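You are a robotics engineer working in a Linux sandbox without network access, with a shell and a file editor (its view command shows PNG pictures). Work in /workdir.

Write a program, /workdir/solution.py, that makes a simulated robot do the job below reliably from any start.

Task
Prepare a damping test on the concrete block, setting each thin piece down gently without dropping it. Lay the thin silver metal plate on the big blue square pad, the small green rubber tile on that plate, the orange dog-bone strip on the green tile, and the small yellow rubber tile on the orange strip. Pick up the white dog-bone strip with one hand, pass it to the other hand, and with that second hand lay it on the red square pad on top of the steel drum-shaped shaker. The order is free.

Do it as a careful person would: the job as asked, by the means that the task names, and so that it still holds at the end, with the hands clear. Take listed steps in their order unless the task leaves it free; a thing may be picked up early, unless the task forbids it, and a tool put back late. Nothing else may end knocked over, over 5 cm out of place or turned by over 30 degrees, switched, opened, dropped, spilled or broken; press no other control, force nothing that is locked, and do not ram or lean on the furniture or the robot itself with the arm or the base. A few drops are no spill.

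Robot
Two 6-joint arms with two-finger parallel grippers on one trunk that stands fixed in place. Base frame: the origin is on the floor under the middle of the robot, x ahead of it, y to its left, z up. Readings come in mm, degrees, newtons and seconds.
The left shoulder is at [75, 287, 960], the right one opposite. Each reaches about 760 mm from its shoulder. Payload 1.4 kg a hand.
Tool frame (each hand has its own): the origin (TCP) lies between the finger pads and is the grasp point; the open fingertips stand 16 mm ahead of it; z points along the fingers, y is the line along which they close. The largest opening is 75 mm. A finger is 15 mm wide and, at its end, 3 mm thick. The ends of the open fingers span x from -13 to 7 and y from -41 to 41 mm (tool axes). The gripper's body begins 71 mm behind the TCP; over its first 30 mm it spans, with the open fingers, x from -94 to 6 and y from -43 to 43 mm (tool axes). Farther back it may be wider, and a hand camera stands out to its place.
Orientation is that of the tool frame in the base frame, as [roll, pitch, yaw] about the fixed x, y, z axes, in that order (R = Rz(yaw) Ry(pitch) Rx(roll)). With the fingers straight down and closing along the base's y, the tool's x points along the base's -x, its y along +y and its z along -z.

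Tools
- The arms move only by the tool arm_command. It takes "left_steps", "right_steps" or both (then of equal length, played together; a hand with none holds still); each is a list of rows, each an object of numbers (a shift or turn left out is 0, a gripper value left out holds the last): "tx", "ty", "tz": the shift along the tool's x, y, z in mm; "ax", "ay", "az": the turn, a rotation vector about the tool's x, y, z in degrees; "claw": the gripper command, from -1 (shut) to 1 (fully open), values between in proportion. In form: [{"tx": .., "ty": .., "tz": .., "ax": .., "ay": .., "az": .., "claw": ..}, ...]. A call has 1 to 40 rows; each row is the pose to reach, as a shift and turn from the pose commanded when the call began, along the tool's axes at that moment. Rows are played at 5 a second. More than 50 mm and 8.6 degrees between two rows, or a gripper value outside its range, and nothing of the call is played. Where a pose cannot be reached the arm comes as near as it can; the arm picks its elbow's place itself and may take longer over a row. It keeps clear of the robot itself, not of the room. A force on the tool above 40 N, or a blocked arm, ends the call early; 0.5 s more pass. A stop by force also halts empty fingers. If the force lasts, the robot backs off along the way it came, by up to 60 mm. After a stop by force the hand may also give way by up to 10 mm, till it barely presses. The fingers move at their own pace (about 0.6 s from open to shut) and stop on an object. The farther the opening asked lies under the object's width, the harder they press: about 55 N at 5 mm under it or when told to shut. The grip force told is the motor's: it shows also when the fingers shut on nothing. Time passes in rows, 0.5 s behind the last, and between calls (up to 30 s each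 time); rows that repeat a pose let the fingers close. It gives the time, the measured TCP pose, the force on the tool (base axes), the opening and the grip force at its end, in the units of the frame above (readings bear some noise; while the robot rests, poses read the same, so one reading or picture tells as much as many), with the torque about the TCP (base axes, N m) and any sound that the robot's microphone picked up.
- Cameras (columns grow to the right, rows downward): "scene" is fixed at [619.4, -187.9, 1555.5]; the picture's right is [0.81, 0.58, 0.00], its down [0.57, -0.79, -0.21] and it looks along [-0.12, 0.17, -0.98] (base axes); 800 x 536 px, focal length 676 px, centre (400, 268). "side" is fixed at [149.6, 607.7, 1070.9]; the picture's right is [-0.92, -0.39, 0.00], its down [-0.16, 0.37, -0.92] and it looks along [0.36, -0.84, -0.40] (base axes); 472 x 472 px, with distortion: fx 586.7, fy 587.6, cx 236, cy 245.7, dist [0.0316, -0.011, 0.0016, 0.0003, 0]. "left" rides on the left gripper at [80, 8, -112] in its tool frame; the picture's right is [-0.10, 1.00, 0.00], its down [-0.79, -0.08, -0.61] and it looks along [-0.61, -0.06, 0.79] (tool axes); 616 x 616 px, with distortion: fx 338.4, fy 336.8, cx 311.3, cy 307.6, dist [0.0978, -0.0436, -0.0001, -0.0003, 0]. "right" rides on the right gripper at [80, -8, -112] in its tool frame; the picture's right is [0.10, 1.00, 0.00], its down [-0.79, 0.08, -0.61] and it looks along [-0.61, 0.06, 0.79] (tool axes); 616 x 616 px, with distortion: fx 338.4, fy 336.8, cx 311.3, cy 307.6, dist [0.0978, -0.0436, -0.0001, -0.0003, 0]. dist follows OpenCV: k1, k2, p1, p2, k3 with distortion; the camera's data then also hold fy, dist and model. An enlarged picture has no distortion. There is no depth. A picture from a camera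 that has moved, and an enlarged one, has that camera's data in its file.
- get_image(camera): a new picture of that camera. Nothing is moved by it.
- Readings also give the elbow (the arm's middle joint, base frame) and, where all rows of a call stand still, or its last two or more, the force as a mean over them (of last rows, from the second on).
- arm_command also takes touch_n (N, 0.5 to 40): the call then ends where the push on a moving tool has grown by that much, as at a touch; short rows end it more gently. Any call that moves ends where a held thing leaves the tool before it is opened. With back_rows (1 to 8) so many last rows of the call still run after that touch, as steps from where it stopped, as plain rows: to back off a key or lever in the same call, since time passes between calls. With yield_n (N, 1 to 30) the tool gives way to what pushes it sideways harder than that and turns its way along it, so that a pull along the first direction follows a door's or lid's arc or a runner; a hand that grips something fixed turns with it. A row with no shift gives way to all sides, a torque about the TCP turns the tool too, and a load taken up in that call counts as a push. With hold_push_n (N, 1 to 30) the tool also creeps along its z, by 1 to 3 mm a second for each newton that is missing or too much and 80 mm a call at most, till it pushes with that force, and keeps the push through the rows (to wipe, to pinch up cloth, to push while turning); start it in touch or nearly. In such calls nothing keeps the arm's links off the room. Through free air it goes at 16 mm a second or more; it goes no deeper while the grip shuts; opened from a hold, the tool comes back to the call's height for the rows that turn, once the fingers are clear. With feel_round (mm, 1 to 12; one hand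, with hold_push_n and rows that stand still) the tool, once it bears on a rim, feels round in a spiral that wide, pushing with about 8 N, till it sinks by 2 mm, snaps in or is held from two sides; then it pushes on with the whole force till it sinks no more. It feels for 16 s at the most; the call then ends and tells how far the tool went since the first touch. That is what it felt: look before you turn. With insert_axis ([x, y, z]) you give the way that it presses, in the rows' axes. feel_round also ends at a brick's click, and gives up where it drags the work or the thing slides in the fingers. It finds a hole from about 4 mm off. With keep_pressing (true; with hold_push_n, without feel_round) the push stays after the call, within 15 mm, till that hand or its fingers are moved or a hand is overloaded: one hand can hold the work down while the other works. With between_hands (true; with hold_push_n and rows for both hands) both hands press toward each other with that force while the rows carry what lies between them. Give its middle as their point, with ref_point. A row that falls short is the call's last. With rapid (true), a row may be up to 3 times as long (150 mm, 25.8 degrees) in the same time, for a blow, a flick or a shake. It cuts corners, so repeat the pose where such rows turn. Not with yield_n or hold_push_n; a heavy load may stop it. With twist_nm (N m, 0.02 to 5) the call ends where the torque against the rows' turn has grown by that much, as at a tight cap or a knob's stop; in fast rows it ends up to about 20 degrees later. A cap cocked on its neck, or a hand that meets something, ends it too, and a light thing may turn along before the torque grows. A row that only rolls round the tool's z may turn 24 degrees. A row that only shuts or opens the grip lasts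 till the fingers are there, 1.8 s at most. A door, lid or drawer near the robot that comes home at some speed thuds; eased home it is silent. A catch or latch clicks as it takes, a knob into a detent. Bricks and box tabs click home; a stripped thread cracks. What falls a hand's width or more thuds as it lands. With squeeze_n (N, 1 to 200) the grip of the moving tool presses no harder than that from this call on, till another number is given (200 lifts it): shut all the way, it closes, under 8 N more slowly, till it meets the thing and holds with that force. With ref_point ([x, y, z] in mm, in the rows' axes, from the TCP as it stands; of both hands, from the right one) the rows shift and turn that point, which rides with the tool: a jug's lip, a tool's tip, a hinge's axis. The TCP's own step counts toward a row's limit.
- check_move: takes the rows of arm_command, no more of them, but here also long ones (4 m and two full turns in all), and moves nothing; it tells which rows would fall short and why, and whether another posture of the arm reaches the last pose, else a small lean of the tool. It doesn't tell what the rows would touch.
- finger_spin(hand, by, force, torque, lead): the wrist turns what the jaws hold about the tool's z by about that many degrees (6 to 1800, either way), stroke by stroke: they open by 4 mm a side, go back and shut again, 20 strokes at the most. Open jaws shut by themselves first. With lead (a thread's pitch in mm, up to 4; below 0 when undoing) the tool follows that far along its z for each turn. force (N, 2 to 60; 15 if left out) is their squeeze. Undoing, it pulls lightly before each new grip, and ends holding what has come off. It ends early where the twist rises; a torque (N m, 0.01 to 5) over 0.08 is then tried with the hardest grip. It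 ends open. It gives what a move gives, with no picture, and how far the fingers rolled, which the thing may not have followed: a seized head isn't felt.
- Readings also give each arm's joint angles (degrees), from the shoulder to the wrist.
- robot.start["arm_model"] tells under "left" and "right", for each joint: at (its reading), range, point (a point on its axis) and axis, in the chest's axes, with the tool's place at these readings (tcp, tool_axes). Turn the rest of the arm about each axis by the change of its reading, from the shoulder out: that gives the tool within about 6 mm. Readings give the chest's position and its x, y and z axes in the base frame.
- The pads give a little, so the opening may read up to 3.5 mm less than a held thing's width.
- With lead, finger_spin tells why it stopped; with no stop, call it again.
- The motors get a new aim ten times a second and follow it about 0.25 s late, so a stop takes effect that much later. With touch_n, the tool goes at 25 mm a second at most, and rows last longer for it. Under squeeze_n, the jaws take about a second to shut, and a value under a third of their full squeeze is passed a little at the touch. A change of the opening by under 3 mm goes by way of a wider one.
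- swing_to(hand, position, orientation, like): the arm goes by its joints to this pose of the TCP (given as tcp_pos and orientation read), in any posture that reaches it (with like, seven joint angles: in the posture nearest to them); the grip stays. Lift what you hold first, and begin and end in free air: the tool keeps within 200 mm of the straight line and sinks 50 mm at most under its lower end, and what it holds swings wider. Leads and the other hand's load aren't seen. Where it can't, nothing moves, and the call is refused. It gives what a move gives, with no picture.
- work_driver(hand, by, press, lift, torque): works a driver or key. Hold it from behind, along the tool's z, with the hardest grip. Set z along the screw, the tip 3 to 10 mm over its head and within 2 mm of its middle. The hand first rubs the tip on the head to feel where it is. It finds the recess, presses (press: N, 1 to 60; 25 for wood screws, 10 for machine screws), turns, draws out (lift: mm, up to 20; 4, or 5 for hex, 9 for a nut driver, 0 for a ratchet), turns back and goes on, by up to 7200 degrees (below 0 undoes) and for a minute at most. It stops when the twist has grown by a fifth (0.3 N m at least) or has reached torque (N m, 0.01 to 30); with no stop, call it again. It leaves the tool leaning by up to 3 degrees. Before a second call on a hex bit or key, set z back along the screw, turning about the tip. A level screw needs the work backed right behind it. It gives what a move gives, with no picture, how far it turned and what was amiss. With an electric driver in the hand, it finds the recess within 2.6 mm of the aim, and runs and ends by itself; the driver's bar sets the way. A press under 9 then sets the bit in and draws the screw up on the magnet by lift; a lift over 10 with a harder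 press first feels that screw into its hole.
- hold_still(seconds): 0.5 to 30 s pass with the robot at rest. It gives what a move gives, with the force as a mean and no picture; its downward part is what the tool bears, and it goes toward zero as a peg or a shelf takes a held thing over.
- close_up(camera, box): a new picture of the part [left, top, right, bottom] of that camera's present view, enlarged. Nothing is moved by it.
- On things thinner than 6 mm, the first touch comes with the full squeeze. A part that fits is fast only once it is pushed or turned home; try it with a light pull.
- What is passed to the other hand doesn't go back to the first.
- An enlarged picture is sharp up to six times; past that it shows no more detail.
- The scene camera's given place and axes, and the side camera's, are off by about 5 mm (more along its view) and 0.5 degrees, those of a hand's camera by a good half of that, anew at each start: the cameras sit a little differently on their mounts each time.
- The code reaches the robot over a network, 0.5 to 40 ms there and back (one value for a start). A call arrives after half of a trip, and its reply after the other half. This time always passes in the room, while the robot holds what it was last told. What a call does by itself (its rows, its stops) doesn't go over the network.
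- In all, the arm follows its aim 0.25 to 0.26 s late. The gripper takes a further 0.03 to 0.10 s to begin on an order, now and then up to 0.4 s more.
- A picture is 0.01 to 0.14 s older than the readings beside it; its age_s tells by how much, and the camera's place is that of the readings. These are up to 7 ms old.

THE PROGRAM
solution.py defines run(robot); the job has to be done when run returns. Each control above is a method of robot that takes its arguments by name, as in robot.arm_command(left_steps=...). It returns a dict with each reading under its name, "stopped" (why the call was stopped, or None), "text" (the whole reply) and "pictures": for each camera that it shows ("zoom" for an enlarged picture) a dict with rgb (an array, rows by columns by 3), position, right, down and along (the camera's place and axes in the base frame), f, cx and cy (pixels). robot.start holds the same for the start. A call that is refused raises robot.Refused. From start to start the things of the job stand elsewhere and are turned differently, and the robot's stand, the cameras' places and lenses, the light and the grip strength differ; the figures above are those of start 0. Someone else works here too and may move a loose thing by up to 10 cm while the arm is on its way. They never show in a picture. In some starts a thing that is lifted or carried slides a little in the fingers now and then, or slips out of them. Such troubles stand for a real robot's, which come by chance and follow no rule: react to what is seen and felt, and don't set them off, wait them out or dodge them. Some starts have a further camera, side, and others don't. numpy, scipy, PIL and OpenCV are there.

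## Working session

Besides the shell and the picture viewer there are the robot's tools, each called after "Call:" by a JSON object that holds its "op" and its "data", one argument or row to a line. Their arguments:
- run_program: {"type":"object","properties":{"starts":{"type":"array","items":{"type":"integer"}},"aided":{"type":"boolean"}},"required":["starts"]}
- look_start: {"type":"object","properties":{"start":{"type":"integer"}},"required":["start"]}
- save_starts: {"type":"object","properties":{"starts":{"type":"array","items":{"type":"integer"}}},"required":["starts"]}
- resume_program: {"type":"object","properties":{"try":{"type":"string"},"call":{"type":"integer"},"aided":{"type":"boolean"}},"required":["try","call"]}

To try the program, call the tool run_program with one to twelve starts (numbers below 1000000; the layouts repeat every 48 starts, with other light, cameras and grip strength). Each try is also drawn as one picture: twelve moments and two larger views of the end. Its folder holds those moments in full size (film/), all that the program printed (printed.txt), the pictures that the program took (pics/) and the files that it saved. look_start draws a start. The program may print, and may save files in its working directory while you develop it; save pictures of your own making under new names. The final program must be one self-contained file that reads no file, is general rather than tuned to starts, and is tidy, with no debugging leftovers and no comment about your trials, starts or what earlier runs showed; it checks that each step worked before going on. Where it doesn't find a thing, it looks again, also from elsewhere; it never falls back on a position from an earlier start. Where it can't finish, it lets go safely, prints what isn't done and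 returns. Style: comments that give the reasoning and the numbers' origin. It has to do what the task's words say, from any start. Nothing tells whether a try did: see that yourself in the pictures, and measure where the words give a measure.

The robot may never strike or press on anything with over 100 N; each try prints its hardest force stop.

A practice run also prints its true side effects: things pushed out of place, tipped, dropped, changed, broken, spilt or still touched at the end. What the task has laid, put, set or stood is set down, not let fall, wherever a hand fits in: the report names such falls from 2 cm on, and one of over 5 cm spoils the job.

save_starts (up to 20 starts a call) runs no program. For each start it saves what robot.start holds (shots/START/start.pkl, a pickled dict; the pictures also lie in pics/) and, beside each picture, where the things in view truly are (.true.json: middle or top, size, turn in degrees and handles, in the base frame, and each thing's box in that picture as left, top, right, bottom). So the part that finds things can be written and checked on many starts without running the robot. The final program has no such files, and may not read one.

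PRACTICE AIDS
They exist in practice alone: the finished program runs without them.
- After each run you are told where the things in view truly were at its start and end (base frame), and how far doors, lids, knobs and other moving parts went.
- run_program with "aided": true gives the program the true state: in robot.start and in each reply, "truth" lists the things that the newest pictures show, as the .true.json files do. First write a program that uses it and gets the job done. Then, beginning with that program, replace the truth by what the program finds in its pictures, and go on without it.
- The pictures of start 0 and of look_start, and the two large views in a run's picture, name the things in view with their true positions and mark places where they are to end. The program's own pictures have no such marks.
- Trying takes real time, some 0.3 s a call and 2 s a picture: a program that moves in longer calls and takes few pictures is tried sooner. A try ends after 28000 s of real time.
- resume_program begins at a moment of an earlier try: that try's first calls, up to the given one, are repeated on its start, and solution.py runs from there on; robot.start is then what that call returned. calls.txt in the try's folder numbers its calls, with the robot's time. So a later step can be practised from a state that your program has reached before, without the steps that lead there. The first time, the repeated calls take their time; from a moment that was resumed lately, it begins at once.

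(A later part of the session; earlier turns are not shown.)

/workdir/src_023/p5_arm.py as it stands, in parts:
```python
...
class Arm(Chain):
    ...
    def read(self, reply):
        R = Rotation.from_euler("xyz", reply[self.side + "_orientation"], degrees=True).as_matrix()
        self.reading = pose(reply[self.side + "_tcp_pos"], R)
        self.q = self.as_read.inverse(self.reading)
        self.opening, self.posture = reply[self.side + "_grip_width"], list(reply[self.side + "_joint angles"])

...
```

```bash
cd /workdir && cat src/p7_job.py
```

```text
# ----------------------------------------------------------------------------
# The job
# ----------------------------------------------------------------------------
STACK = ("plate", "green", "orange", "yellow")
# How far from the middle of its goal a piece may lie (mm) and still be well borne up.
LEEWAY = {"white": 30, "plate": 12, "green": 11, "orange": 10, "yellow": 12}
PATIENCE = 16  # steps spent on a piece before it is given up; it needs two or three
# Where to look for a lost piece (bench frame): all round the board, the robot's side first.
HAUNTS = ((-190, 90), (-190, -90), (-60, 225), (-110, -225), (70, 225), (40, -215))


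class Job:
    def __init__(self, robot):
        self.robot = robot
        self.arms = [Arm(robot, side) for side in ("left", "right")]
        self.arms[0].partner, self.arms[1].partner = self.arms[::-1]
        self.watch = Watch(robot, self.arms)
        self.failures = {name: [] for name in GOAL}  # the grasps that have failed, and where the piece lay
        self.bad_spots = []  # where putting a piece down has failed
        self.spent = dict.fromkeys(GOAL, 0)
        self.hunts = dict.fromkeys(PIECES, 0)
        self.second_hand = None  # the arm that the white strip has been passed to
        self.tried_tilts = []  # of the second hand; a handover that has failed is tried at another
        self.at_work = set()  # the arms whose fingers are close to something

    @property
    def world(self):
        return self.watch.world

    def placed(self, name):
        pieces, goal = self.world.pieces, GOAL[name]
        if name not in pieces or goal not in pieces or goal in GOAL and not self.placed(goal):
            return False
        offset = pieces[name][:3, 3] - self.world.top(goal)[:3, 3]
        return abs(offset[2]) < 1 and norm(offset[:2]) < LEEWAY[name] and (name != "white" or bool(self.second_hand))

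    def pile(self, name):
        """A piece and those that it has been laid on."""
        return {name} | (self.pile(GOAL[name]) if name in GOAL and self.placed(name) else set())

    def lies(self, name):
        """The pose of a piece, unless the newest picture has shown that it is not there."""
        if name in self.watch.refuted or name not in self.world.pieces:
            raise Trouble(f"the {name} piece is gone from its place")
        return self.world.pieces[name]

    def check_seen(self, name):
        """The newest picture must have shown the piece, or those on which it lies hidden."""
        if not self.pile(name) & self.watch.confirmed:
            raise Trouble(f"the {name} piece is not to be seen in its place")

    def moved(self, name, before):
        if name not in self.world.pieces:
            return True
        change = untwist(inv(before) @ self.world.pieces[name])
        return norm(change[:3]) > 10 or abs(change[5]) > 8

    # Getting about

    def way(self, arm, tool):
        opening = max(arm.opening, arm.gape)
        return plan_path(self.world, arm, arm.tool(), tool, opening, arm.load_spheres(), arm.partner.body())

    def travel(self, arm, tool, pace=38.0):
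        corners = self.way(arm, tool)
        if corners is None:
            raise Trouble(f"the {arm.side} arm has no free way")
        arm.follow(corners, pace * (0.7 if arm.load else 1))
        self.at_work.discard(arm)

    def park(self, arm):
        tool = resting_pose(self.world, arm)
        if not arm.load and norm(arm.miss(tool)[:3]) > 100:
            self.travel(arm, tool)

    # Finding things

    def begin(self):
        """Finds the rig from above, or failing that from a hand, and measures both arms against it."""
        views = {camera: View(self.robot.start["pictures"][camera], gains) for camera, gains in self.watch.gains.items()}
        for arm in self.arms:
            arm.anchor()
        found = self.watch.survey(views["scene"])
        # The hands may hide the pad. They start above all that stands here, so they can swing aside,
        # and then reach forward, high up, to look for themselves.
        for joints, lookers in (((10, 0, 88, 80), [None]), ((-20, 20, 50, 85), self.arms)):
            if not found:
                for arm, outward in zip(self.arms, (1, -1)):
                    arm.straight(arm.forward(np.r_[outward * joints[0], joints[1:], 0, 0]), 30)
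                views = {camera: self.watch.picture(camera) for camera in ("scene", "left", "right")}
                found = any(self.watch.survey(copy.copy(views[arm.side if arm else "scene"]), arm) for arm in lookers)
        if not found:
            raise Trouble("the shaker was not found")
        for arm in self.arms:
            self.watch.look(arm, True, views[arm.side])

    def overview(self):
        for arm in self.arms:
            self.park(arm)
        for camera in ("scene", "side"):
            if camera == "scene" or camera in self.watch.gains and self.watch.missing():
                self.watch.update(self.watch.picture(camera), FIXED_CAMERA, seeking=True)

    def look_at(self, point, arms):
        """Has one of the arms look at the ground under a point, if any can."""
        found = vantage(self.world, arms, self.world.ground(point))
        if found:
            self.park(found[0].partner)
            if self.way(*found) is not None:
                self.travel(*found)
                self.watch.look(found[0], seeking=True)

    def measure(self, arm):
        """An arm that has seen nothing known may be 30 mm off, so it looks at the nearest pieces first."""
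        for M in sorted(self.world.pieces.values(), key=lambda M: norm(M[:3, 3] - arm.tip())):
            if arm.unsure() and M[2, 3] < TABLE_TOP:
                self.look_at(M[:3, 3], [arm])

    def hunt(self, name):
        """Looks for a piece where it was last, then with the fixed cameras, then all round the shaker."""
        self.hunts[name] += 1
        last = self.watch.last_seen.get(name)
        haunts = list(apply(self.world.bench, [(x, y, BLOCK_TOP) for x, y in HAUNTS]))
        if last is not None:
            haunts.sort(key=lambda point: norm(point[:2] - last[:2]))
        for count, point in enumerate([last, None] + haunts):
            if name in self.world.pieces:
                return
            if count == 1:
                self.overview()
            elif point is not None:
                self.look_at(point, [arm for arm in self.arms if not arm.load])
            if count == 2:
                self.watch.last_seen.pop(name, None)
        if name not in self.world.pieces:
            raise Trouble(f"the {name} piece was not found")

    # Picking up

    def fetch(self, name):
        for arm in self.arms if name == "white" else ():
            self.measure(arm)
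        for lost in self.watch.missing():
            # A piece that is not needed yet could still be in the way.
            if lost in (name, GOAL[name]) or not self.hunts[lost]:
                return self.hunt(lost)
        above = [n for n in self.world.upon(name) + self.world.upon(GOAL[name]) if n != name and n in GOAL]
        if above:
            return self.clear_away(above[0])
        shunned = {key for place, key in self.failures[name] if not self.moved(name, place)}
        if name != "white":
            plan = plan_move(self.world, self.arms, name, shunned)
        else:
            # Once passed, the strip stays with the second hand if that can take it up and lay it.
            plan = self.second_hand and plan_move(self.world, [self.second_hand], name, shunned)
            if not plan:
                self.second_hand, plan = None, plan_white(self.world, self.arms, shunned)
        if plan:
            self.pick(*plan[1:])
        elif shunned:
            self.failures[name].clear()
        else:
            self.clear_away(name)

    def clear_away(self, name):
        """Takes a piece, or the topmost one on it, to a free part of the block."""
        while self.world.upon(name):
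            name = self.world.upon(name)[0]
        picks = [(s, arm, g) for arm in self.arms for s, g in ranked_picks(self.world, name, arm)[:1]]
        if not picks:
            self.watch.forget(name)  # so that it is looked at again
            raise Trouble(f"no hand can take the {name} piece")
        _, arm, grasp = max(picks, key=lambda e: e[0])
        self.pick(arm, grasp)
        if arm.load:
            self.put_away(arm)

    def pick(self, arm, grasp):
        """Takes a piece, or returns empty-handed if the plan no longer suits what is seen from near by."""
        name, planned = grasp.name, self.world.pieces[grasp.name]

        def aim(height):
            return raised(self.lies(name) @ grasp.tool(), height)

        def room():
            return margin(self.world, arm, (self.world.pieces[name] @ grasp.tool())[None], grasp.opening, skip=(name,))[0]

        expected = room()
        self.park(arm.partner)
        arm.gape = grasp.opening
        self.travel(arm, standoff(self.world, arm, planned @ grasp.tool(), planned[:3, 3], grasp.opening))
        self.watch.look(arm, seeking=True)
        if self.moved(name, planned) or room() < min(expected - 0.25, 0.5):
            return
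        self.failures[name].append((planned, (arm.side, grasp.heading) + grasp.key()))  # until it has worked
        self.check_seen(name)
        if norm(arm.miss(aim(30))[:3]) > 50:
            self.travel(arm, aim(40), 25)
            self.watch.look(arm, seeking=True)
        self.at_work.add(arm)
        for attempt in range(3):
            arm.straight(aim(SIZE[name][2] + 7), 14)
            self.watch.look(arm)
            arm.settle(aim(SIZE[name][2] + 6), 2.0)
            if grasp.height or not arm.touch_down(aim(0)):  # an overhanging tab has nothing under it
                arm.straight(aim(0), 5)
            elif name in STRIPS and not grasp.lean:
                arm.relax(0.6)  # on the thin plate, or leaning, the tips must go on pressing as they close
            self.watch.look(arm)
            miss = arm.tip() - apply(aim(0), TIP)
            if norm(miss[:2]) < 5 and miss[2] < 3.5:
                break
        lay = self.lies(name)
        if abs(grasp.lean) > 10:  # the open hand stands on one fingertip; nearly shut, it can sink 1 mm deeper
            arm.grip(grasp.width + 5)
            arm.touch_down(raised(arm.tool(), -1))
        arm.grip(0)
        if not arm.holds(grasp.width):
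            raise Trouble(f"the fingers shut to {arm.opening:.0f} mm on the {name} piece")
        self.failures[name].pop()
        arm.take(name, grasp.width, grasp.hold(inv(lay) @ arm.tool()), 0.7 + abs(grasp.lean) / 16)
        self.watch.forget(name)
        arm.follow(way_up(self.world, arm, arm.tool(), arm.width, arm.load_spheres()), 7)
        self.at_work.discard(arm)
        self.watch.look(arm)

    # Laying down

    def choose_lay(self, arm):
        """The held piece's pose on its goal, or None."""
        name = arm.load
        lays = ranked_lays(self.world, name, arm, arm.hold, arm.width, self.world.top(GOAL[name]))
        if lays and name == "orange" and "yellow" in self.world.pieces:
            # The strip overhangs the stack, and must leave room to take the yellow tile and to lay it.
            def outlook(lay):
                plan = plan_move(self.world.changed(orange=lay[1]), self.arms, "yellow")
                return min(lay[0], 0.7) + min(plan[0], 0.6) if plan else -9
            lays = [max([lay for lay in lays if lay[0] > lays[0][0] - 0.4][:9], key=outlook)]
        return lays[0][1] if lays else None

    def lay(self, arm):
        goal = GOAL[arm.load]
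        planned, place = self.world.pieces[goal], self.choose_lay(arm)
        if place is None:
            return self.put_away(arm)
        on_goal = inv(planned) @ place
        self.approach(arm, place)
        if self.moved(goal, planned):
            return
        if goal in self.watch.refuted:
            return self.watch.forget(goal)
        self.check_seen(goal)
        if arm.room(arm.inverse(self.world.pieces[goal] @ on_goal @ inv(arm.hold))) < 3:
            place = self.choose_lay(arm)  # now that the arm's error is known here
            on_goal = on_goal if place is None else inv(self.world.pieces[goal]) @ place
        self.set_down(arm, lambda: self.lies(goal) @ on_goal, goal)

    def put_away(self, arm):
        """Lays the held piece on a free part of the block, from where it can be taken anew."""
        place = free_lay(self.world, arm, arm.load, arm.hold, arm.width, self.bad_spots)
        if place is None:
            raise Trouble(f"there is no room to put the {arm.load} piece down")
        self.bad_spots.append(Solid(place, (20, 20)))  # until it has worked
        self.approach(arm, place)
        self.set_down(arm, lambda: place)
        self.bad_spots.pop()

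    def approach(self, arm, place):
        self.park(arm.partner)
        self.travel(arm, standoff(self.world, arm, raised(place @ inv(arm.hold), -10), place[:3, 3], arm.width,
                                  arm.load_spheres(), 28))
        self.watch.look(arm, seeking=True)
        self.check_hold(arm)

    def check_hold(self, arm):
        """Where a picture has suggested that the held piece has slid, takes another from higher up."""
        if arm.rival:
            arm.straight(raised(arm.tool(), 25))
            self.watch.look(arm, seeking=True)

    def set_down(self, arm, place, goal=None):
        """Lowers the held piece until it is borne, and lets go. `place` tells where, by the newest pictures."""
        name = arm.load
        rise = 0.0  # how much higher than expected the piece, or a fingertip under it, has met the surface

        def aim(height):
            return raised(place() @ inv(arm.hold), height + rise)

        def offset():
            return apply(arm.tool(), arm.hold[:3, 3]) - place()[:3, 3]

        def fits(attempt):
            """Each further go may drag what lies beneath, so ever more is allowed; but the yellow tile must
            balance on the strip's neck, which leaves 4 mm to either side."""
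            across = offset() @ self.world.pieces[goal][:3, 1] if name == "yellow" and goal else 0
            allowed = 15 if not goal else 8 if name == "white" else 4.5
            return norm(offset()[:2]) < allowed + 1.5 * attempt and abs(across) < 1.5 + 0.4 * attempt \
                and offset()[2] < 4 + rise

        if norm(arm.miss(aim(20))[:3]) > 40:
            self.travel(arm, aim(28), 25)
            self.watch.look(arm, seeking=True)
        self.at_work.add(arm)
        for attempt in range(5):
            arm.straight(aim(7), 10)
            self.watch.look(arm)
            arm.settle(aim(5), 1.2, 3)
            borne, met = arm.touch_down(aim(0)), offset()[2]
            arm.relax()
            self.watch.look(arm)
            if borne and fits(attempt):
                break
            rise = np.clip(met, -5, 14)
        else:
            raise Trouble(f"the {name} piece did not come to rest in its place")
        lies = arm.tool() @ arm.hold
        arm.load = None
        self.watch.put(name, flat(*lies[:2, 3], place()[2, 3], yaw_of(lies)), lying(3))
        arm.grip(arm.width + 10)
        arm.straight(raised(arm.tool(), 40), 8)
        self.at_work.discard(arm)
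        self.watch.look(arm, seeking=True)

    # The handover

    def hand_over(self, giver):
        taker = giver.partner
        seconds = [(score - 0.2 * sum(abs(tilt - tried) <= 10 for tried in self.tried_tilts[-2:]), along, tilt)
                   for score, along, tilt in second_grasps(self.world, taker)]
        plan = plan_handover(self.world, giver, taker, giver.hold, giver.width, seconds)
        if plan is None:
            return self.put_away(giver)
        _, place, grasp = plan
        self.tried_tilts.append(grasp.tilt)

        def aim(back):
            # The tips may go a little past the strip's underside, as the tab will overhang the pad.
            return self.lies("white") @ grasp.tool() @ pose((0, 0, 1.5 - back))

        self.park(taker)
        self.travel(giver, place @ inv(giver.hold))
        self.watch.look(giver, seeking=True)
        self.check_hold(giver)
        try:
            self.watch.put("white", giver.tool() @ giver.hold, spread(4, 4, 4, 2, 2, 3))
            taker.gape = 44
            # From a little higher the camera sees more of the strip's face.
            self.travel(taker, raised(aim(BACK_OFF), 35 * (grasp.tilt < 60)))
            self.watch.look(taker, seeking=True)
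            self.check_seen("white")
            self.at_work.add(taker)
            taker.straight(aim(20), 10)
            self.watch.look(taker)
            self.check_seen("white")
            taker.settle(aim(18))
            taker.straight(aim(0), 6)
            self.watch.look(taker)
            taker.settle(aim(0))
            taker.grip(0)
            if not taker.holds(grasp.width):
                raise Trouble("the second hand missed the white strip")
            taker.take("white", grasp.width, grasp.hold(inv(self.world.pieces["white"]) @ taker.tool()), 1)
        finally:
            self.watch.forget("white")
        giver.load, self.second_hand, self.at_work = None, taker, {giver}
        giver.grip(giver.width + 16)
        giver.straight(giver.tool() @ pose((0, 0, -BACK_OFF)), 12)
        self.park(giver)
        self.watch.look(taker, seeking=True)

    # The whole

    def recover(self):
        """After a trouble: frees the fingers, draws the hands back and looks at what has become of things."""
        for arm in self.arms:
            if arm.dropped:
                self.watch.forget(*arm.dropped)
            if arm.dropped or arm.adrift or arm in self.at_work:
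                arm.dropped = None
                if arm.adrift:
                    arm.anchor()
                if not arm.load:
                    arm.grip(max(arm.gape, arm.opening + 12))
                if arm in self.at_work:
                    arm.straight(raised(arm.tool(), 40), 8)
                    self.at_work.discard(arm)
                if arm.adrift:
                    arm.anchor()
                self.watch.look(arm, seeking=True)

    def undone(self):
        return [name for name in ("white",) + STACK if not self.placed(name)]

    def next_piece(self):
        """A held piece; else the white strip, as no stack is in the way yet, unless it keeps failing."""
        held = [arm.load for arm in self.arms if arm.load]
        undone = self.undone()
        ready = held or [n for n in undone if GOAL[n] not in undone]
        return min((n for n in ready if self.spent[n] < PATIENCE), key=lambda n: self.spent[n] // 8, default=None)

    def step(self, name):
        self.spent[name] += 1
        self.recover()
        holder = next((arm for arm in self.arms if arm.load), None)
        if holder is None:
            return self.fetch(name)
        self.check_hold(holder)
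        if GOAL[name] not in self.world.pieces:
            self.hunt(GOAL[name])
        elif name == "white" and holder is not self.second_hand:
            self.hand_over(holder)
        elif GOAL[name] in self.undone():
            self.put_away(holder)
        else:
            self.lay(holder)

    def finish(self):
        """Empties the hands, takes them away and looks at the result."""
        self.recover()
        for arm in self.arms:
            if arm.load:
                self.put_away(arm)
        self.overview()

    def work(self):
        self.begin()
        finishes = 0
        while finishes < 6:
            name = self.next_piece()
            try:
                if name:
                    self.step(name)
                else:
                    finishes += 1
                    self.finish()
                    if not self.next_piece():
                        return
            except (Trouble, self.robot.Refused) as trouble:
                print(f"Setback: {trouble}.")


def run(robot):
    job = Job(robot)
    try:
        job.work()
    except Trouble as trouble:
        print(f"Nothing is done: {trouble}.")
        return
    for name in job.undone():
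        print(f"Not done: the {name} piece does not lie on the {GOAL[name]} one.")
    if not job.undone():
        print("Done: the stack stands on the blue pad and the white strip lies on the red pad.")
```

```bash
cd /workdir && python3 dev/mk.py && awk 'length>122 {print FNR": "$0}' solution.py; grep -n -i -E "trial|tries|\bstart [0-9]|layout|earlier run|debug|TODO|open\(|pickle|print\(" solution.py; python3 -m pyflakes solution.py 2>&1 | head; python3 -c "import ast;ast.parse(open('solution.py').read())"; cat src/p5_arm.py
```

```text
1143:    tries = []
1147:            tries += zip(edge_scores(view, name, M, hulls, moves) - (np.abs(shifts) + abs(swing)) / 5, moves @ M)
1148:    return [M for _, M in sorted(tries, key=lambda e: -e[0])[:5]]
1156:    gain, shifts, tries = covariance @ J.T @ inv(J @ covariance @ J.T), np.arange(-30, 31, 1.5), []
1160:        tries += zip(edge_scores(view, name, M, hulls, moves) - norm(offsets, axis=1) / 8, moves @ M)
1161:    finds = [Item(name, M, spread(3, 3, 3, 2, 2, 2)) for _, M in sorted(tries, key=lambda e: -e[0])[:5]]
1177:        item, trial = Item(name, M, spread(6, 6, 0, 0, 0, 8)), copy.copy(view)
1181:        fit(trial, [item], leeway, hulls, reaches=(5, 3, 1.5, 1))
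1389:    def settle(self, tool, tolerance=1.5, tries=4):
1391:        for _ in range(tries):
2058:                print(f"Setback: {trouble}.")
2066:        print(f"Nothing is done: {trouble}.")
2069:        print(f"Not done: the {name} piece does not lie on the {GOAL[name]} one.")
2071:        print("Done: the stack stands on the blue pad and the white strip lies on the red pad.")
python3.13: No module named pyflakes


# ----------------------------------------------------------------------------
# An arm: where it truly is, and how to bring it to a pose despite friction
# ----------------------------------------------------------------------------
ROW_KEYS = ("tx", "ty", "tz", "ax", "ay", "az")
# Degrees that each joint stays behind its aim through friction; refined as the arm moves.
LAG = np.array([0.22, 0.72, 0.3, 0.45, 0.35, 0.28])
# The readings' error is taken as an offset of each joint (degrees; together the 2 to 6 degrees
# at the hand) and a shift of the whole arm (mm), which also takes up the scene camera's error.
ERROR_SPREAD = (1.0, 1.0, 1.2, 2.3, 2.0, 2.0, 10, 10, 4)


def play_in_fingers(hold, amount):
    """Covariance of a held piece. It can slide along the fingers' faces and swing between them."""
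    return seen_from(spread(*amount * np.array([3, 0.4, 3, 1.2, 5, 1.2])), inv(pose(TIP)) @ hold)


class Arm(Chain):
    def __init__(self, robot, side):
        super().__init__(side)
        self.robot, self.as_read, self.partner = robot, Chain(side), None
        self.read(robot.start)
        self.aim = self.q.copy()
        self.lag = np.array([-LAG, LAG])
        self.gape = 75.0  # the opening that is asked for
        self.doubt = spread(*ERROR_SPREAD)
        self.mount = inv(self.reading) @ View(robot.start["pictures"][side], 1).camera
        self.mount_errors = []
        # The held piece, the width it is gripped by, its pose in tool axes and the covariance of that.
        self.load, self.width, self.hold, self.hold_doubt = None, None, None, None
        self.rival = None    # another pose of it that one picture has suggested, its covariance, and from where
        self.dropped = None  # a piece that has slipped out, and where
        self.adrift = True   # whether the commanded pose is unknown, as after a stop

    def read(self, reply):
        R = Rotation.from_euler("xyz", reply[self.side + "_orientation"], degrees=True).as_matrix()
        self.reading = pose(reply[self.side + "_tcp_pos"], R)
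        self.q = self.as_read.inverse(self.reading)
        self.opening, self.posture = reply[self.side + "_grip_width"], list(reply[self.side + "_joint angles"])

    def tool(self):
        return self.forward(self.q)

    def tip(self):
        return apply(self.tool(), TIP)

    def joints_for(self, tools):
        return np.clip(self.inverse(tools), np.maximum(Q_MIN, (-180, -180, STRAIGHT + 4, -180, -180, -180)), Q_MAX)

    def holds(self, width):
        """The pads give by up to 3.5 mm."""
        return width - 4.5 < self.opening < width + 2.5

    def take(self, name, width, hold, play):
        self.load, self.width, self.hold, self.hold_doubt = name, width, hold, play_in_fingers(hold, play)
        self.rival = None

    def load_spheres(self):
        return piece_spheres(self.load, self.hold) if self.load else None

    def body(self):
        return self.spheres(self.q, self.opening, self.load_spheres())

    def hulls(self):
        return arm_hulls(self.frames(self.q), self.opening)

    # What the hand's camera tells about the arm

    def mount_error(self):
        return np.median(self.mount_errors, 0) if self.mount_errors else np.zeros(3)

    def camera(self, change=0.0):
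        return Chain(self.side, self.error + change).forward(self.q) @ pose(-self.mount_error()) @ self.mount

    def place_camera(self, view):
        """Takes the newest reading from a picture, checks the mount by the fingers in it and puts its camera right."""
        self.reading = view.camera @ inv(self.mount)
        self.q = self.as_read.inverse(self.reading)
        if not self.load and len(self.mount_errors) < 7 and self.opening > 20:
            fingers, view.camera = Fingers(pose(self.mount_error()), self.opening), self.mount
            fit(view, [fingers], EXACT, reaches=(8, 6, 4, 2.5, 1.5, 1, 0.7))
            if fingers.support > 0.7:
                self.mount_errors.append(fingers.pose[:3, 3])
        view.camera = self.camera()

    def sensitivity(self):
        return np.stack([untwist(inv(self.camera()) @ self.camera(0.01 * e)) / 0.01 for e in np.eye(9)], 1)

    def camera_covariance(self):
        J = self.sensitivity()
        return J @ self.doubt @ J.T

    def unsure(self):
        """Whether the hand may be turned by over 2 degrees. One picture of a few pieces brings that down to 1."""
        return np.trace(self.camera_covariance()[3:, 3:]) > 2 ** 2

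    def learn(self, camera, covariance):
        """Kalman update from a fitted camera pose; the fit has already weighed it against the expected one."""
        before = self.camera_covariance()
        gain = self.doubt @ self.sensitivity().T @ inv(before)
        for _ in range(3):
            self.error = self.error + gain @ untwist(inv(self.camera()) @ camera)
        self.doubt = self.doubt - gain @ (before - covariance) @ gain.T

    # Moving

    def anchor(self):
        """Rows count from the commanded pose, which is not told; a swing to the present pose makes it known."""
        angles = Rotation.from_matrix(self.reading[:3, :3]).as_euler("xyz", degrees=True)
        self.aim = self.q
        try:
            reply = self.robot.swing_to(hand=self.side, position=self.reading[:3, 3].tolist(),
                                        orientation=angles.tolist(), like=self.posture)
            self.read(reply)
            self.adrift = bool(reply["stopped"])
        except self.robot.Refused:
            pass

    def play(self, aims):
        """Sends joint aims as rows, with more put in where a step would near the limit of 50 mm or 8.6 degrees."""
        aims = np.vstack([self.aim, aims])
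        while True:
            poses = self.as_read.forward(aims)
            steps = untwist(inv(poses[:-1]) @ poses[1:])
            long = np.flatnonzero((norm(steps[:, :3], axis=1) > 48) | (norm(steps[:, 3:], axis=1) > 8.3))
            if not len(long):
                break
            aims = np.insert(aims, long + 1, (aims[long] + aims[long + 1]) / 2, 0)
        for first in range(1, len(aims), 40):
            part, q, place = aims[first:first + 40], self.q, self.reading[:3, 3]
            rows = [dict(zip(ROW_KEYS, v.tolist()), claw=float(self.gape / 37.5 - 1))
                    for v in untwist(inv(self.as_read.forward(self.aim)) @ self.as_read.forward(part))]
            reply = self.robot.arm_command(**{self.side + "_steps": rows})
            self.read(reply)
            self.partner.read(reply)
            # Play in the gears and sag change the error: by 0.1 degrees with any move, more with a long one.
            moved = np.abs(self.q - q)
            self.doubt = self.doubt + spread(*(np.minimum(moved / 2, 0.1) + 0.008 * moved),
                                             *[0.2 + 0.006 * norm(self.reading[:3, 3] - place)] * 3)
            stopped = reply["stopped"] or (np.abs(self.q - part[-1]).max() > 8 and "it did not follow its rows")
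            self.aim = self.q.copy() if stopped else part[-1]
            self.adrift |= bool(stopped)
            for arm in (self, self.partner):
                if arm.load and not arm.holds(arm.width):
                    arm.dropped, arm.load = (arm.load, apply(arm.tool(), arm.hold[:3, 3])), None
                    raise Trouble(f"the {arm.dropped[0]} piece slipped out of the {arm.side} hand")
            if stopped:
                raise Trouble(f"the {self.side} arm fell short: {stopped}")

    def glide(self, q, rest=True):
        """Moves through joint angles. Each joint's aim leads by its friction in the way that it is going.
        To rest, the aims are then taken back to the middle of the friction, or the joints would creep on."""
        trail = np.vstack([self.q] * 4 + [q])
        way = np.clip((q - trail[:-4]) / 0.08, -1, 1)
        aims = q + self.lag.mean(0) + way * (self.lag[1] - self.lag[0]) / 2
        self.play(np.vstack([aims, aims[-1]] + [q[-1] + self.lag.mean(0)] * rest))
        if rest:
            for j in np.flatnonzero(np.abs(q[-1] - trail[-5]) > 0.15):
                self.lag[int(way[-1, j] > 0), j] += 0.35 * np.clip(q[-1, j] - self.q[j], -0.6, 0.6)
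            self.lag = np.clip(self.lag, np.array([-LAG, LAG]) - 0.7, np.array([-LAG, LAG]) + 0.7)  # more is a touch

    def follow(self, corners, pace, rest=True):
        """Along straight legs, at most `pace` mm a row (a joint's degree counts as 4 mm), easing in and out."""
        c = np.vstack([corners[0]] + [np.linspace(a, b, 25)[1:] for a, b in zip(corners, corners[1:])])
        q = self.joints_for(from_coordinates(c))
        way = np.r_[0, np.cumsum(np.maximum(path_length(c), 4 * np.abs(np.diff(q, axis=0)).max(1)) + 1e-6)]
        speed = np.ones(int(way[-1] / pace) + 4)
        speed[:2], speed[-3:] = (0.35, 0.75), speed[-3:] * (0.75, 0.45, 0.15)
        s = way[-1] * np.cumsum(speed) / speed.sum()
        self.glide(np.stack([np.interp(s, way, angles) for angles in q.T], 1), rest)

    def straight(self, tool, pace=12.0, rest=True):
        self.follow(np.array([to_coordinates(self, M) for M in (self.tool(), tool)]), pace, rest)

    def miss(self, tool):
        """How far the fingertips are from where a pose puts them (mm, tool axes), and the turn (degrees)."""
        return untwist(inv(tool @ pose(TIP)) @ self.tool() @ pose(TIP))

    def settle(self, tool, tolerance=1.5, tries=4):
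        """The joints stick and slip by about 1 mm at the hand, so a pose may take several goes."""
        for _ in range(tries):
            miss = self.miss(tool)
            if norm(miss[:3]) < tolerance and norm(miss[3:]) < 0.7 * tolerance:
                break
            self.straight(tool)

    def touch_down(self, tool):
        """Lowers the hand to a pose, and on by 2.5 mm at a time until it no longer follows. Friction hides
        a light touch in the force reading, but the arm is so soft that this presses with only 2 or 3 N."""
        self.straight(tool, 3, rest=False)
        stalls = 0
        for depth in (2.5, 5, 7.5, 10):
            before = self.tip()[2]
            step = self.joints_for(raised(tool, -depth)) - self.joints_for(raised(tool, 2.5 - depth))
            self.play([self.aim + step / 2, self.aim + step])
            height = self.tip()[2] - apply(tool, TIP)[2]
            stalls = stalls + 1 if before - self.tip()[2] < 1 and height > 2 - depth else 0
            if stalls > (height > 2.5):  # a stall that comes early may be only a joint sticking
                return True
        return False

    def relax(self, kept=0.0):
        """Takes back all but a share of the pressing, which would make the hand slide when the fingers move."""
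        neutral = self.q + self.lag.mean(0)
        self.play([neutral + kept * (self.aim - neutral)])

    def grip(self, opening):
        self.gape = min(opening, 75)
        self.play([self.aim] * 2)
```

```bash
cd /workdir && grep -n -E "\btries\b|\btrial\b" src/*.py && sed -i -E 's/\btries\b/scored/g; s/\btrial\b/probe/g' src/p3_vision.py && sed -i -E 's/\btries\b/goes/g' src/p5_arm.py && grep -n -E "\bscored\b|\bprobe\b|\bgoes\b" src/*.py; python3 dev/mk.py && awk 'length>122 {print FNR": "$0}' solution.py; python3 -c "import solution"; cp -r src src_031; cat src/p3_vision.py | head -330
```

```text
src/p3_vision.py:455:    tries = []
src/p3_vision.py:459:            tries += zip(edge_scores(view, name, M, hulls, moves) - (np.abs(shifts) + abs(swing)) / 5, moves @ M)
src/p3_vision.py:460:    return [M for _, M in sorted(tries, key=lambda e: -e[0])[:5]]
src/p3_vision.py:468:    gain, shifts, tries = covariance @ J.T @ inv(J @ covariance @ J.T), np.arange(-30, 31, 1.5), []
src/p3_vision.py:472:        tries += zip(edge_scores(view, name, M, hulls, moves) - norm(offsets, axis=1) / 8, moves @ M)
src/p3_vision.py:473:    finds = [Item(name, M, spread(3, 3, 3, 2, 2, 2)) for _, M in sorted(tries, key=lambda e: -e[0])[:5]]
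src/p3_vision.py:489:        item, trial = Item(name, M, spread(6, 6, 0, 0, 0, 8)), copy.copy(view)
src/p3_vision.py:493:        fit(trial, [item], leeway, hulls, reaches=(5, 3, 1.5, 1))
src/p5_arm.py:180:    def settle(self, tool, tolerance=1.5, tries=4):
src/p5_arm.py:182:        for _ in range(tries):
src/p2_plan.py:31:    """A step did not work out; the job looks again and goes on from what it sees."""
src/p2_plan.py:371:    # The corners are varied at random, ever less; from the straight way, and then from one that goes round by home.
src/p3_vision.py:455:    scored = []
src/p3_vision.py:459:            scored += zip(edge_scores(view, name, M, hulls, moves) - (np.abs(shifts) + abs(swing)) / 5, moves @ M)
src/p3_vision.py:460:    return [M for _, M in sorted(scored, key=lambda e: -e[0])[:5]]
src/p3_vision.py:468:    gain, shifts, scored = covariance @ J.T @ inv(J @ covariance @ J.T), np.arange(-30, 31, 1.5), []
src/p3_vision.py:472:        scored += zip(edge_scores(view, name, M, hulls, moves) - norm(offsets, axis=1) / 8, moves @ M)
src/p3_vision.py:473:    finds = [Item(name, M, spread(3, 3, 3, 2, 2, 2)) for _, M in sorted(scored, key=lambda e: -e[0])[:5]]
src/p3_vision.py:489:        item, probe = Item(name, M, spread(6, 6, 0, 0, 0, 8)), copy.copy(view)
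src/p3_vision.py:493:        fit(probe, [item], leeway, hulls, reaches=(5, 3, 1.5, 1))
src/p5_arm.py:180:    def settle(self, tool, tolerance=1.5, goes=4):
src/p5_arm.py:181:        """The joints stick and slip by about 1 mm at the hand, so a pose may take several goes."""
src/p5_arm.py:182:        for _ in range(goes):


# ----------------------------------------------------------------------------
# Pictures
# ----------------------------------------------------------------------------
# Hue (degrees, concrete at the origin of the chroma plane) and its spread over lamps and cameras.
HUES = {"red": (24, 13), "orange": (48, 11), "board": (55, 10), "yellow": (76, 9), "green": (172, 35), "blue": (252, 25)}
ROUNDING = {"red": 2.0, "blue": 2.0, "green": 1.6, "yellow": 1.6, "board": 2.0}  # radius of the edges
LABEL = (25.0, 10.4)  # on the plate
BOARD_SIZE = (270, 345, 22)
# A finger's outline as its hand's camera sees it (tool axes, y from the gripping face): up the outer
# side, over the tip and down the inner side. The tips touch some 3 mm beyond it along the line of sight.
FINGER_SILHOUETTE = np.array([(8.3, 11.7, -24.5), (7.2, 7.8, -12.9), (7.8, 2.6, 13.5), (7.2, 0.1, 13.5),
                              (-3.8, 0.1, 13.5), (-24, 0.1, -10.5)])


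def chroma(rgb):
    r, g, b = np.moveaxis(rgb + 8, -1, 0)
    mean = (r + g + b) / 3
    return (r - g) / mean, ((r + g) / 2 - b) / mean, mean


def likeness(name, rgb):
    """How well colours suit a thing, from 0 to 1."""
    a, b, mean = chroma(rgb)
    saturation = np.hypot(a, b)
    if name not in HUES:
        return ramp(saturation, 0.35, 0.22)
    hue, spread = HUES[name]
    if 30 < hue < 120:
        hue = hue + np.interp(mean, (80, 200, 240), (0, 9, 25))  # in strong light the red channel runs out first
    off = np.abs(wrap(np.degrees(np.arctan2(b, a)) - hue))
    like = ramp(off, 1.7 * spread, spread) * ramp(saturation, 0.13, 0.27)
    return like + (np.maximum(like, 0.45) - like) * ramp(mean, 30, 18)  # deep shade could be any colour


def colour_gains(picture):
    """Gains that take out a camera's colour cast; most of a wide picture is grey floor and concrete."""
    rgb = np.asarray(picture["rgb"], np.float32)[::4, ::4].reshape(-1, 3)
    a, b, mean = chroma(rgb)
    lit = (mean > np.percentile(mean, 45)) & (mean < max(225, np.percentile(mean, 70)))
    cast = rgb[lit & (np.hypot(a - np.median(a[lit]), b - np.median(b[lit])) < 0.15)].mean(0)
    cast *= (1.015, 1, 0.975)  # concrete is a little warmer than that mixture
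    return cast.mean() / cast


class View:
    """A picture with its lens. The camera frame has x to the right, y down and z along the view."""

    def __init__(self, picture, gains):
        self.rgb = np.asarray(picture["rgb"], np.float32) * gains
        self.size = np.array(self.rgb.shape[1::-1])
        axes = np.array([picture[k] for k in ("right", "down", "along")], float).T
        self.camera = pose(picture["position"], Rotation.from_matrix(axes).as_matrix())
        self.f = np.array([picture["f"], picture.get("fy") or picture["f"]])
        self.centre = np.array([picture["cx"], picture["cy"]]) - 0.5
        self.dist = np.zeros(5) if picture.get("dist") is None else np.array(picture["dist"], float)

    def pixels(self, points):
        q = (points - self.camera[:3, 3]) @ self.camera[:3, :3]
        depth = np.maximum(q[..., 2], 1e-3)
        x, y = q[..., 0] / depth, q[..., 1] / depth
        r = np.minimum(x * x + y * y, 2.0)
        k1, k2, p1, p2, k3 = self.dist
        g = 1 + r * (k1 + r * (k2 + r * k3))
        return np.stack([x * g + 2 * p1 * x * y + p2 * (r + 2 * x * x),
                         y * g + p1 * (r + 2 * y * y) + 2 * p2 * x * y], -1) * self.f + self.centre

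    def colours(self, points):
        """Colours at a two-dimensional array of points."""
        uv = np.clip(self.pixels(points), -5, 2000).astype(np.float32)
        return cv2.remap(self.rgb, uv[..., 0], uv[..., 1], cv2.INTER_LINEAR, borderMode=cv2.BORDER_REPLICATE)

    def shows(self, points, hulls=()):
        """Which points (n, 3) lie in the picture with none of the convex hulls in front of them."""
        uv = self.pixels(points)
        seen = ((uv > 3) & (uv < self.size - 4)).all(-1)
        eye = self.camera[:3, 3]
        rays = np.ascontiguousarray((points - eye).T, np.float32)
        for planes in hulls:
            start = (planes[:, :3] @ eye + planes[:, 3]).astype(np.float32)
            front = start > 0
            if front.any():
                # A ray is stopped if it has passed all planes that face the eye before it leaves by another.
                rate = (planes[:, :3].astype(np.float32) / -(start[:, None] + np.float32(1e-6))) @ rays
                entry = rate[front].min(0)
                seen &= (entry < 1) | (entry < rate[~front].max(0, initial=0))
        return seen

    def overlooks(self, points):
        """Whether points are seen from at least 20 degrees above, so that a shape can be told from its top."""
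        sight = self.camera[:3, 3] - points
        return sight[..., 2] > 0.34 * norm(sight, axis=-1)

    def pixel_size(self, points):
        return ((points - self.camera[:3, 3]) @ self.camera[:3, 2]) / self.f[0]


def hull(points):
    return np.unique(ConvexHull(points).equations.round(5), axis=0)


def solid_hull(solid, grow=0.0):
    half = solid.half + grow
    if len(half) == 2:
        normals = np.vstack([turn(2, np.arange(0, 360, 22.5))[:, :3, 0], [(0, 0, 1), (0, 0, -1)]])
        reach = np.r_[np.full(16, half[0]), half[1], half[1]]
    else:
        normals, reach = np.vstack([np.eye(3), -np.eye(3)]), np.r_[half, half]
    normals = normals @ solid.place[:3, :3].T
    return np.c_[normals, -reach - normals @ solid.place[:3, 3]]


def hand_hulls(tool, opening):
    """Fingers and palm, 1.5 mm oversize."""
    x, z = FINGER_OUTLINE.T
    thick = 3 + (16 - z) * 24 / 73
    hulls = [hull(apply(tool, np.vstack([np.c_[x, s * (opening / 2 + y), z] for y in (0 * thick, thick)])))
             for s in (-1, 1)]
    return [h - (0, 0, 0, 1.5) for h in hulls] + [solid_hull(box((-100, 12), (-58, 58), (-125, -66)).moved(tool))]


def arm_hulls(F, opening):
    """A whole arm, given by its frames, as seen by another camera; 6 mm oversize."""
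    rays = np.array([(x, y, z) for x in (-1, 0, 1) for y in (-1, 0, 1) for z in (-1, 0, 1) if x or y or z], float)
    rays /= norm(rays, axis=1)[:, None]
    parts = list(zip(F, LINKS)) + [(F[4], PALM[-13:-9]), (F[4], PALM[-9:-1])]
    return [h - (0, 0, 0, 4) for h in hand_hulls(F[4], opening)] + \
        [hull(apply(M, (s[:, None, :3] + (s[:, None, 3:] + 6) * rays).reshape(-1, 3))) for M, s in parts]


def outline(name):
    """Corners of a thing seen from above, anticlockwise, and its height."""
    x, y, z = BOARD_SIZE if name == "board" else SIZE[name]
    x, y = x / 2, y / 2
    half = [(x, -y), (x, y)]
    if name in STRIPS:
        half += [(TAB_FROM, y), (NECK_TO, NECK_WIDTH / 2), (-NECK_TO, NECK_WIDTH / 2), (-TAB_FROM, y)]
    return np.vstack([half, -np.array(half)]), z


def piece_hulls(name, M, grow=0.0):
    if name not in STRIPS:
        x, y, z = np.array(BOARD_SIZE if name == "board" else SIZE[name]) / 2
        return [solid_hull(Solid(M @ pose((0, 0, z)), (x, y, z)), grow)]
    corners, height = outline(name)
    parts = corners[corners[:, 0] > 0], corners[corners[:, 0] < 0], corners[np.abs(corners[:, 0]) < TAB_FROM] * (1.2, 1)
    return [hull(apply(M, [(x, y, z) for x, y in part for z in (0, height)])) - (0, 0, 0, grow) for part in parts]


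def visible_edges(name, eye, spacing):
    """Points on the edges that stand out from this eye, in the thing's frame: the points, the way
    along each edge and the way out of the thing square to the line of sight."""
    corners, height = outline(name)
    radius = ROUNDING.get(name, 0.0)
    corners = corners - radius * np.sign(corners)
    low, high, up = radius, height - radius, np.array([0, 0, 1.0])
    ends = np.roll(corners, -1, 0)
    sides = np.c_[(ends - corners) @ ((0, -1), (1, 0)) / norm(ends - corners, axis=1)[:, None], np.zeros(len(ends))]
    facing = (sides[:, :2] * (eye[:2] - corners)).sum(1) > 0
    top, bottom = eye[2] > high, eye[2] < low
    # The grey flanks of the white strip stand out from the concrete only close up and from the side.
    flanks = name != "white" or spacing < 3 and eye[2] < 0.6 * norm(eye[:2])
    lines = []
    for i, (a, b) in enumerate(zip(corners, ends)):
        # White and silver have no colour to tell their flanks by, so their top edges count all round.
        if top != facing[i] or top and name in ("white", "plate"):
            lines.append(((*a, high), (*b, high), sides[i] - up if top and facing[i] else sides[i] + up))
        if bottom != facing[i] and flanks:
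            lines.append(((*a, low), (*b, low), sides[i] - up))
        if facing[i] != facing[i - 1] and np.cross(sides[i - 1], sides[i])[2] > 0 and flanks:
            lines.append(((*a, low), (*a, high), sides[i] + sides[i - 1]))
    if name == "plate" and top:
        label = np.c_[np.sign(corners) * LABEL / 2, np.full(4, high)]
        lines += [(label[i], label[(i + 1) % 4], sides[i]) for i in range(4)]
    points, along, out = sample_lines(lines, eye, spacing)
    return points + radius * out, along, out


def sample_lines(lines, eye, spacing):
    """Points that are evenly spaced as seen from the eye."""
    points, along, out = [np.zeros((0, 3))], [np.zeros((0, 3))], [np.zeros((0, 3))]
    for a, b, outward in lines:
        a, b = np.array(a, float), np.array(b, float)
        W = np.cross(a - eye, b - a)
        n = int(norm(W) / norm((a + b) / 2 - eye) / spacing + 0.5)
        if n:
            points.append(a + (b - a) * ((np.arange(n) + 0.7) / (n + 0.4))[:, None])
            along.append(np.tile((b - a) / norm(b - a), (n, 1)))
            out.append(np.tile(W / norm(W) * np.sign(W @ outward), (n, 1)))
    return np.vstack(points), np.vstack(along), np.vstack(out)


def find_edges(view, name, points, along, out, lit, reach):
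    """For each point, how far out (mm) the thing's edge lies in the picture, and how clear it is (0 to 1).
    `lit` marks the edges of a top face that is in sight."""
    pixel = view.pixel_size(points)[:, None]
    step = np.maximum(0.6 * pixel, reach / 22)
    n = int(np.ceil((reach / step).max()))
    t = np.arange(-n - 6, n + 7) * step
    line = points[:, None] + t[..., None] * out[:, None]
    rgb = sum(view.colours(line + k * np.maximum(pixel, 0.4)[..., None] * along[:, None]) for k in (-1, 0, 1)) / 3
    rgb = cv2.GaussianBlur(rgb, (5, 1), 0.9)
    brightness = rgb.mean(-1)
    slope = norm(rgb[:, 2:] - rgb[:, :-2], axis=-1) / (brightness[:, 1:-1] + 60)
    slope, t = slope[:, 4:-4], t[:, 5:-5]

    def either_side(values):
        return values[:, :-10] / 2 + values[:, 2:-8] / 2, values[:, 10:] / 2 + values[:, 8:-2] / 2

    inside, outside = either_side(likeness(name, rgb))
    inner, outer = either_side(np.log(brightness + 15))
    if name in HUES:
        fitting = np.clip(inside - outside, 0, 1)
        if name == "orange":  # wood has nearly its hue, but is less red
            fitting = np.maximum(fitting, 0.6 * inside * ramp(np.subtract(*either_side(chroma(rgb)[0])), 0.03, 0.1))
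    elif name == "white":
        fitting = inside * np.where(lit[:, None], ramp(inner - outer, 0.02, 0.15), 0.7)
    elif name == "finger":
        fitting = ramp(outer - inner, 0.1, 0.5) * ramp(inner, 4.9, 4.6)
    else:
        fitting = inside
    clear = fitting * slope ** 2 / (slope ** 2 + 0.05 ** 2)
    merit = clear * slope ** 0.3 * np.exp(-0.5 * (t / reach) ** 2) * (np.abs(t) <= reach + step)
    merit[:, 1:-1] *= (slope[:, 1:-1] >= slope[:, :-2]) & (slope[:, 1:-1] >= slope[:, 2:])
    rows, i = np.arange(len(points)), 1 + merit[:, 1:-1].argmax(1)
    before, peak, after = (slope[rows, i + k] for k in (-1, 0, 1))
    between = np.clip((after - before) / (2 * (2 * peak - before - after) + 1e-9), -0.5, 0.5)
    return t[rows, i] + between * step[:, 0], clear[rows, i] * (merit[rows, i] > 0)


def spread(*sigmas):
    """Covariance of a pose that may be off by so much along and about its own axes (mm, degrees)."""
    return np.diag((np.array(sigmas, float) + 1e-3) ** 2)


EXACT = spread(0, 0, 0, 0, 0, 0)


def motion_rows(M, points, out):
    """How far points move along `out` for each unit of a small shift and turn of the frame M."""
    R = M[:3, :3]
    return np.c_[out @ R, np.radians(np.cross(points - M[:3, 3], out) @ R)]


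def seen_from(covariance, M):
    """The covariance of a frame, told for another frame that is fixed at M in it."""
    A = np.vstack([motion_rows(np.eye(4), M[:3, 3], M[:3, :3].T), np.c_[np.zeros((3, 3)), M[:3, :3].T]])
    return A @ covariance @ A.T


class Item:
    """A thing in a fit, with its pose and the covariance of that. The fit leaves the share of its edges
    that are in sight, the share of those that were found, and the covariance as seen from the camera."""

    def __init__(self, name, M, covariance):
        self.name, self.pose, self.covariance = name, M, covariance
        self.count, self.seen, self.support, self.quality = 0, 0.0, 0.0, 0.0

    def confirmed(self):
        return self.seen > 0.15 and self.support > 0.45

    def hulls(self):
        return piece_hulls(self.name, self.pose, -0.8)

    def model(self, eye, spacing):
        return visible_edges(self.name, eye, max(spacing, 12.0 if self.name == "board" else 2.0))

    def edges(self, view, hulls):
        eye = apply(inv(self.pose), view.camera[:3, 3])
        P, T, W = self.model(eye, 3 * float(view.pixel_size(self.pose[:3, 3])))
        lit = (P[:, 2] > P[:, 2].max(initial=0) - 0.01) & (eye[2] - P[:, 2] > 0.07 * norm(eye))
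        P, T, W = apply(self.pose, P), T @ self.pose[:3, :3].T, W @ self.pose[:3, :3].T
        seen = view.shows(P, hulls)
        if self.name in STRIPS:
            seen &= view.shows(P + 0.3 * W, piece_hulls(self.name, self.pose, -0.3))
        if self.name in SIZE and len(P):
            seen &= view.colours(np.stack([P - W, P + W])).mean(-1).max(0) > 20  # nothing can be told in deep shade
        self.count, self.seen = seen.sum(), seen.sum() / max(len(P), 1)
        return P[seen], T[seen], W[seen], lit[seen]


class Fingers(Item):
    """The open fingers as their own camera sees them; they tell how that camera sits on its mount."""

    def __init__(self, tool, opening):
        super().__init__("finger", tool, spread(5, 5, 5, 0.2, 0.2, 0.2))
        self.opening = opening

    def hulls(self):
        return []

    def model(self, eye, spacing):
        parts = []
        for s in (-1, 1):
            corners = (FINGER_SILHOUETTE + (0, self.opening / 2, 0)) * (1, s, 1)
            outward = ((0, s, 0), (0, s, 0), (1, 0, 1), (0, -s, 0), (0, -s, 0))
            parts += [sample_lines([line], eye, min(1.5, norm(line[1] - line[0]) / 4))
                      for line in zip(corners, corners[1:], outward)]
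        return [np.vstack(arrays) for arrays in zip(*parts)]


def fit(view, items, covariance, fixed=(), riding=(), reaches=(6, 4, 2.5, 1.5, 1), expected=None):
    """Moves the camera and the items until their edges lie on those in the picture, seeking them within
    ever smaller reaches (mm). `covariance` is that of the camera about its expected pose; the new one is
    returned. `fixed` are hulls that hide things, and `riding` are such hulls in camera axes."""
    expected = view.camera if expected is None else expected
    first = [item.pose for item in items]
    x = np.r_[untwist(inv(expected) @ view.camera), np.zeros(6 * len(items))]
    information = prior = block_diag(inv(covariance), *[inv(item.covariance) for item in items])
    for reach in reaches:
        hulls = list(fixed) + [h @ inv(view.camera) for h in riding]
        own = [item.hulls() for item in items]
        J, offsets, clear, noise, owner = [], [], [], [], []
        for k, item in enumerate(items):
            P, T, W, lit = item.edges(view, hulls + [h for j, hs in enumerate(own) if j != k for h in hs])
            item.support = 0.0
            if len(P) >= 5:
                pixel = view.pixel_size(P)
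                t, c = find_edges(view, item.name, P, T, W, lit, max(reach, 1.5 * np.median(pixel)))
                rows = np.zeros((len(P), len(x)))
                rows[:, 6 * k + 6:6 * k + 12] = motion_rows(item.pose, P, W)
                rows[:, :6] = -motion_rows(view.camera, P, W)
                J.append(rows), offsets.append(t), clear.append(c), owner.append(np.full(len(P), k))
                noise.append(np.hypot(0.5 * pixel, 0.6 if item.name == "board" else 0.25))
        if not J:
            break
        J, offsets, clear, noise, owner = np.vstack(J), *map(np.concatenate, (offsets, clear, noise, owner))
        dx = np.zeros(len(x))
        for scale in (1, 0.6, 0.35, 0.25, 0.25):
```

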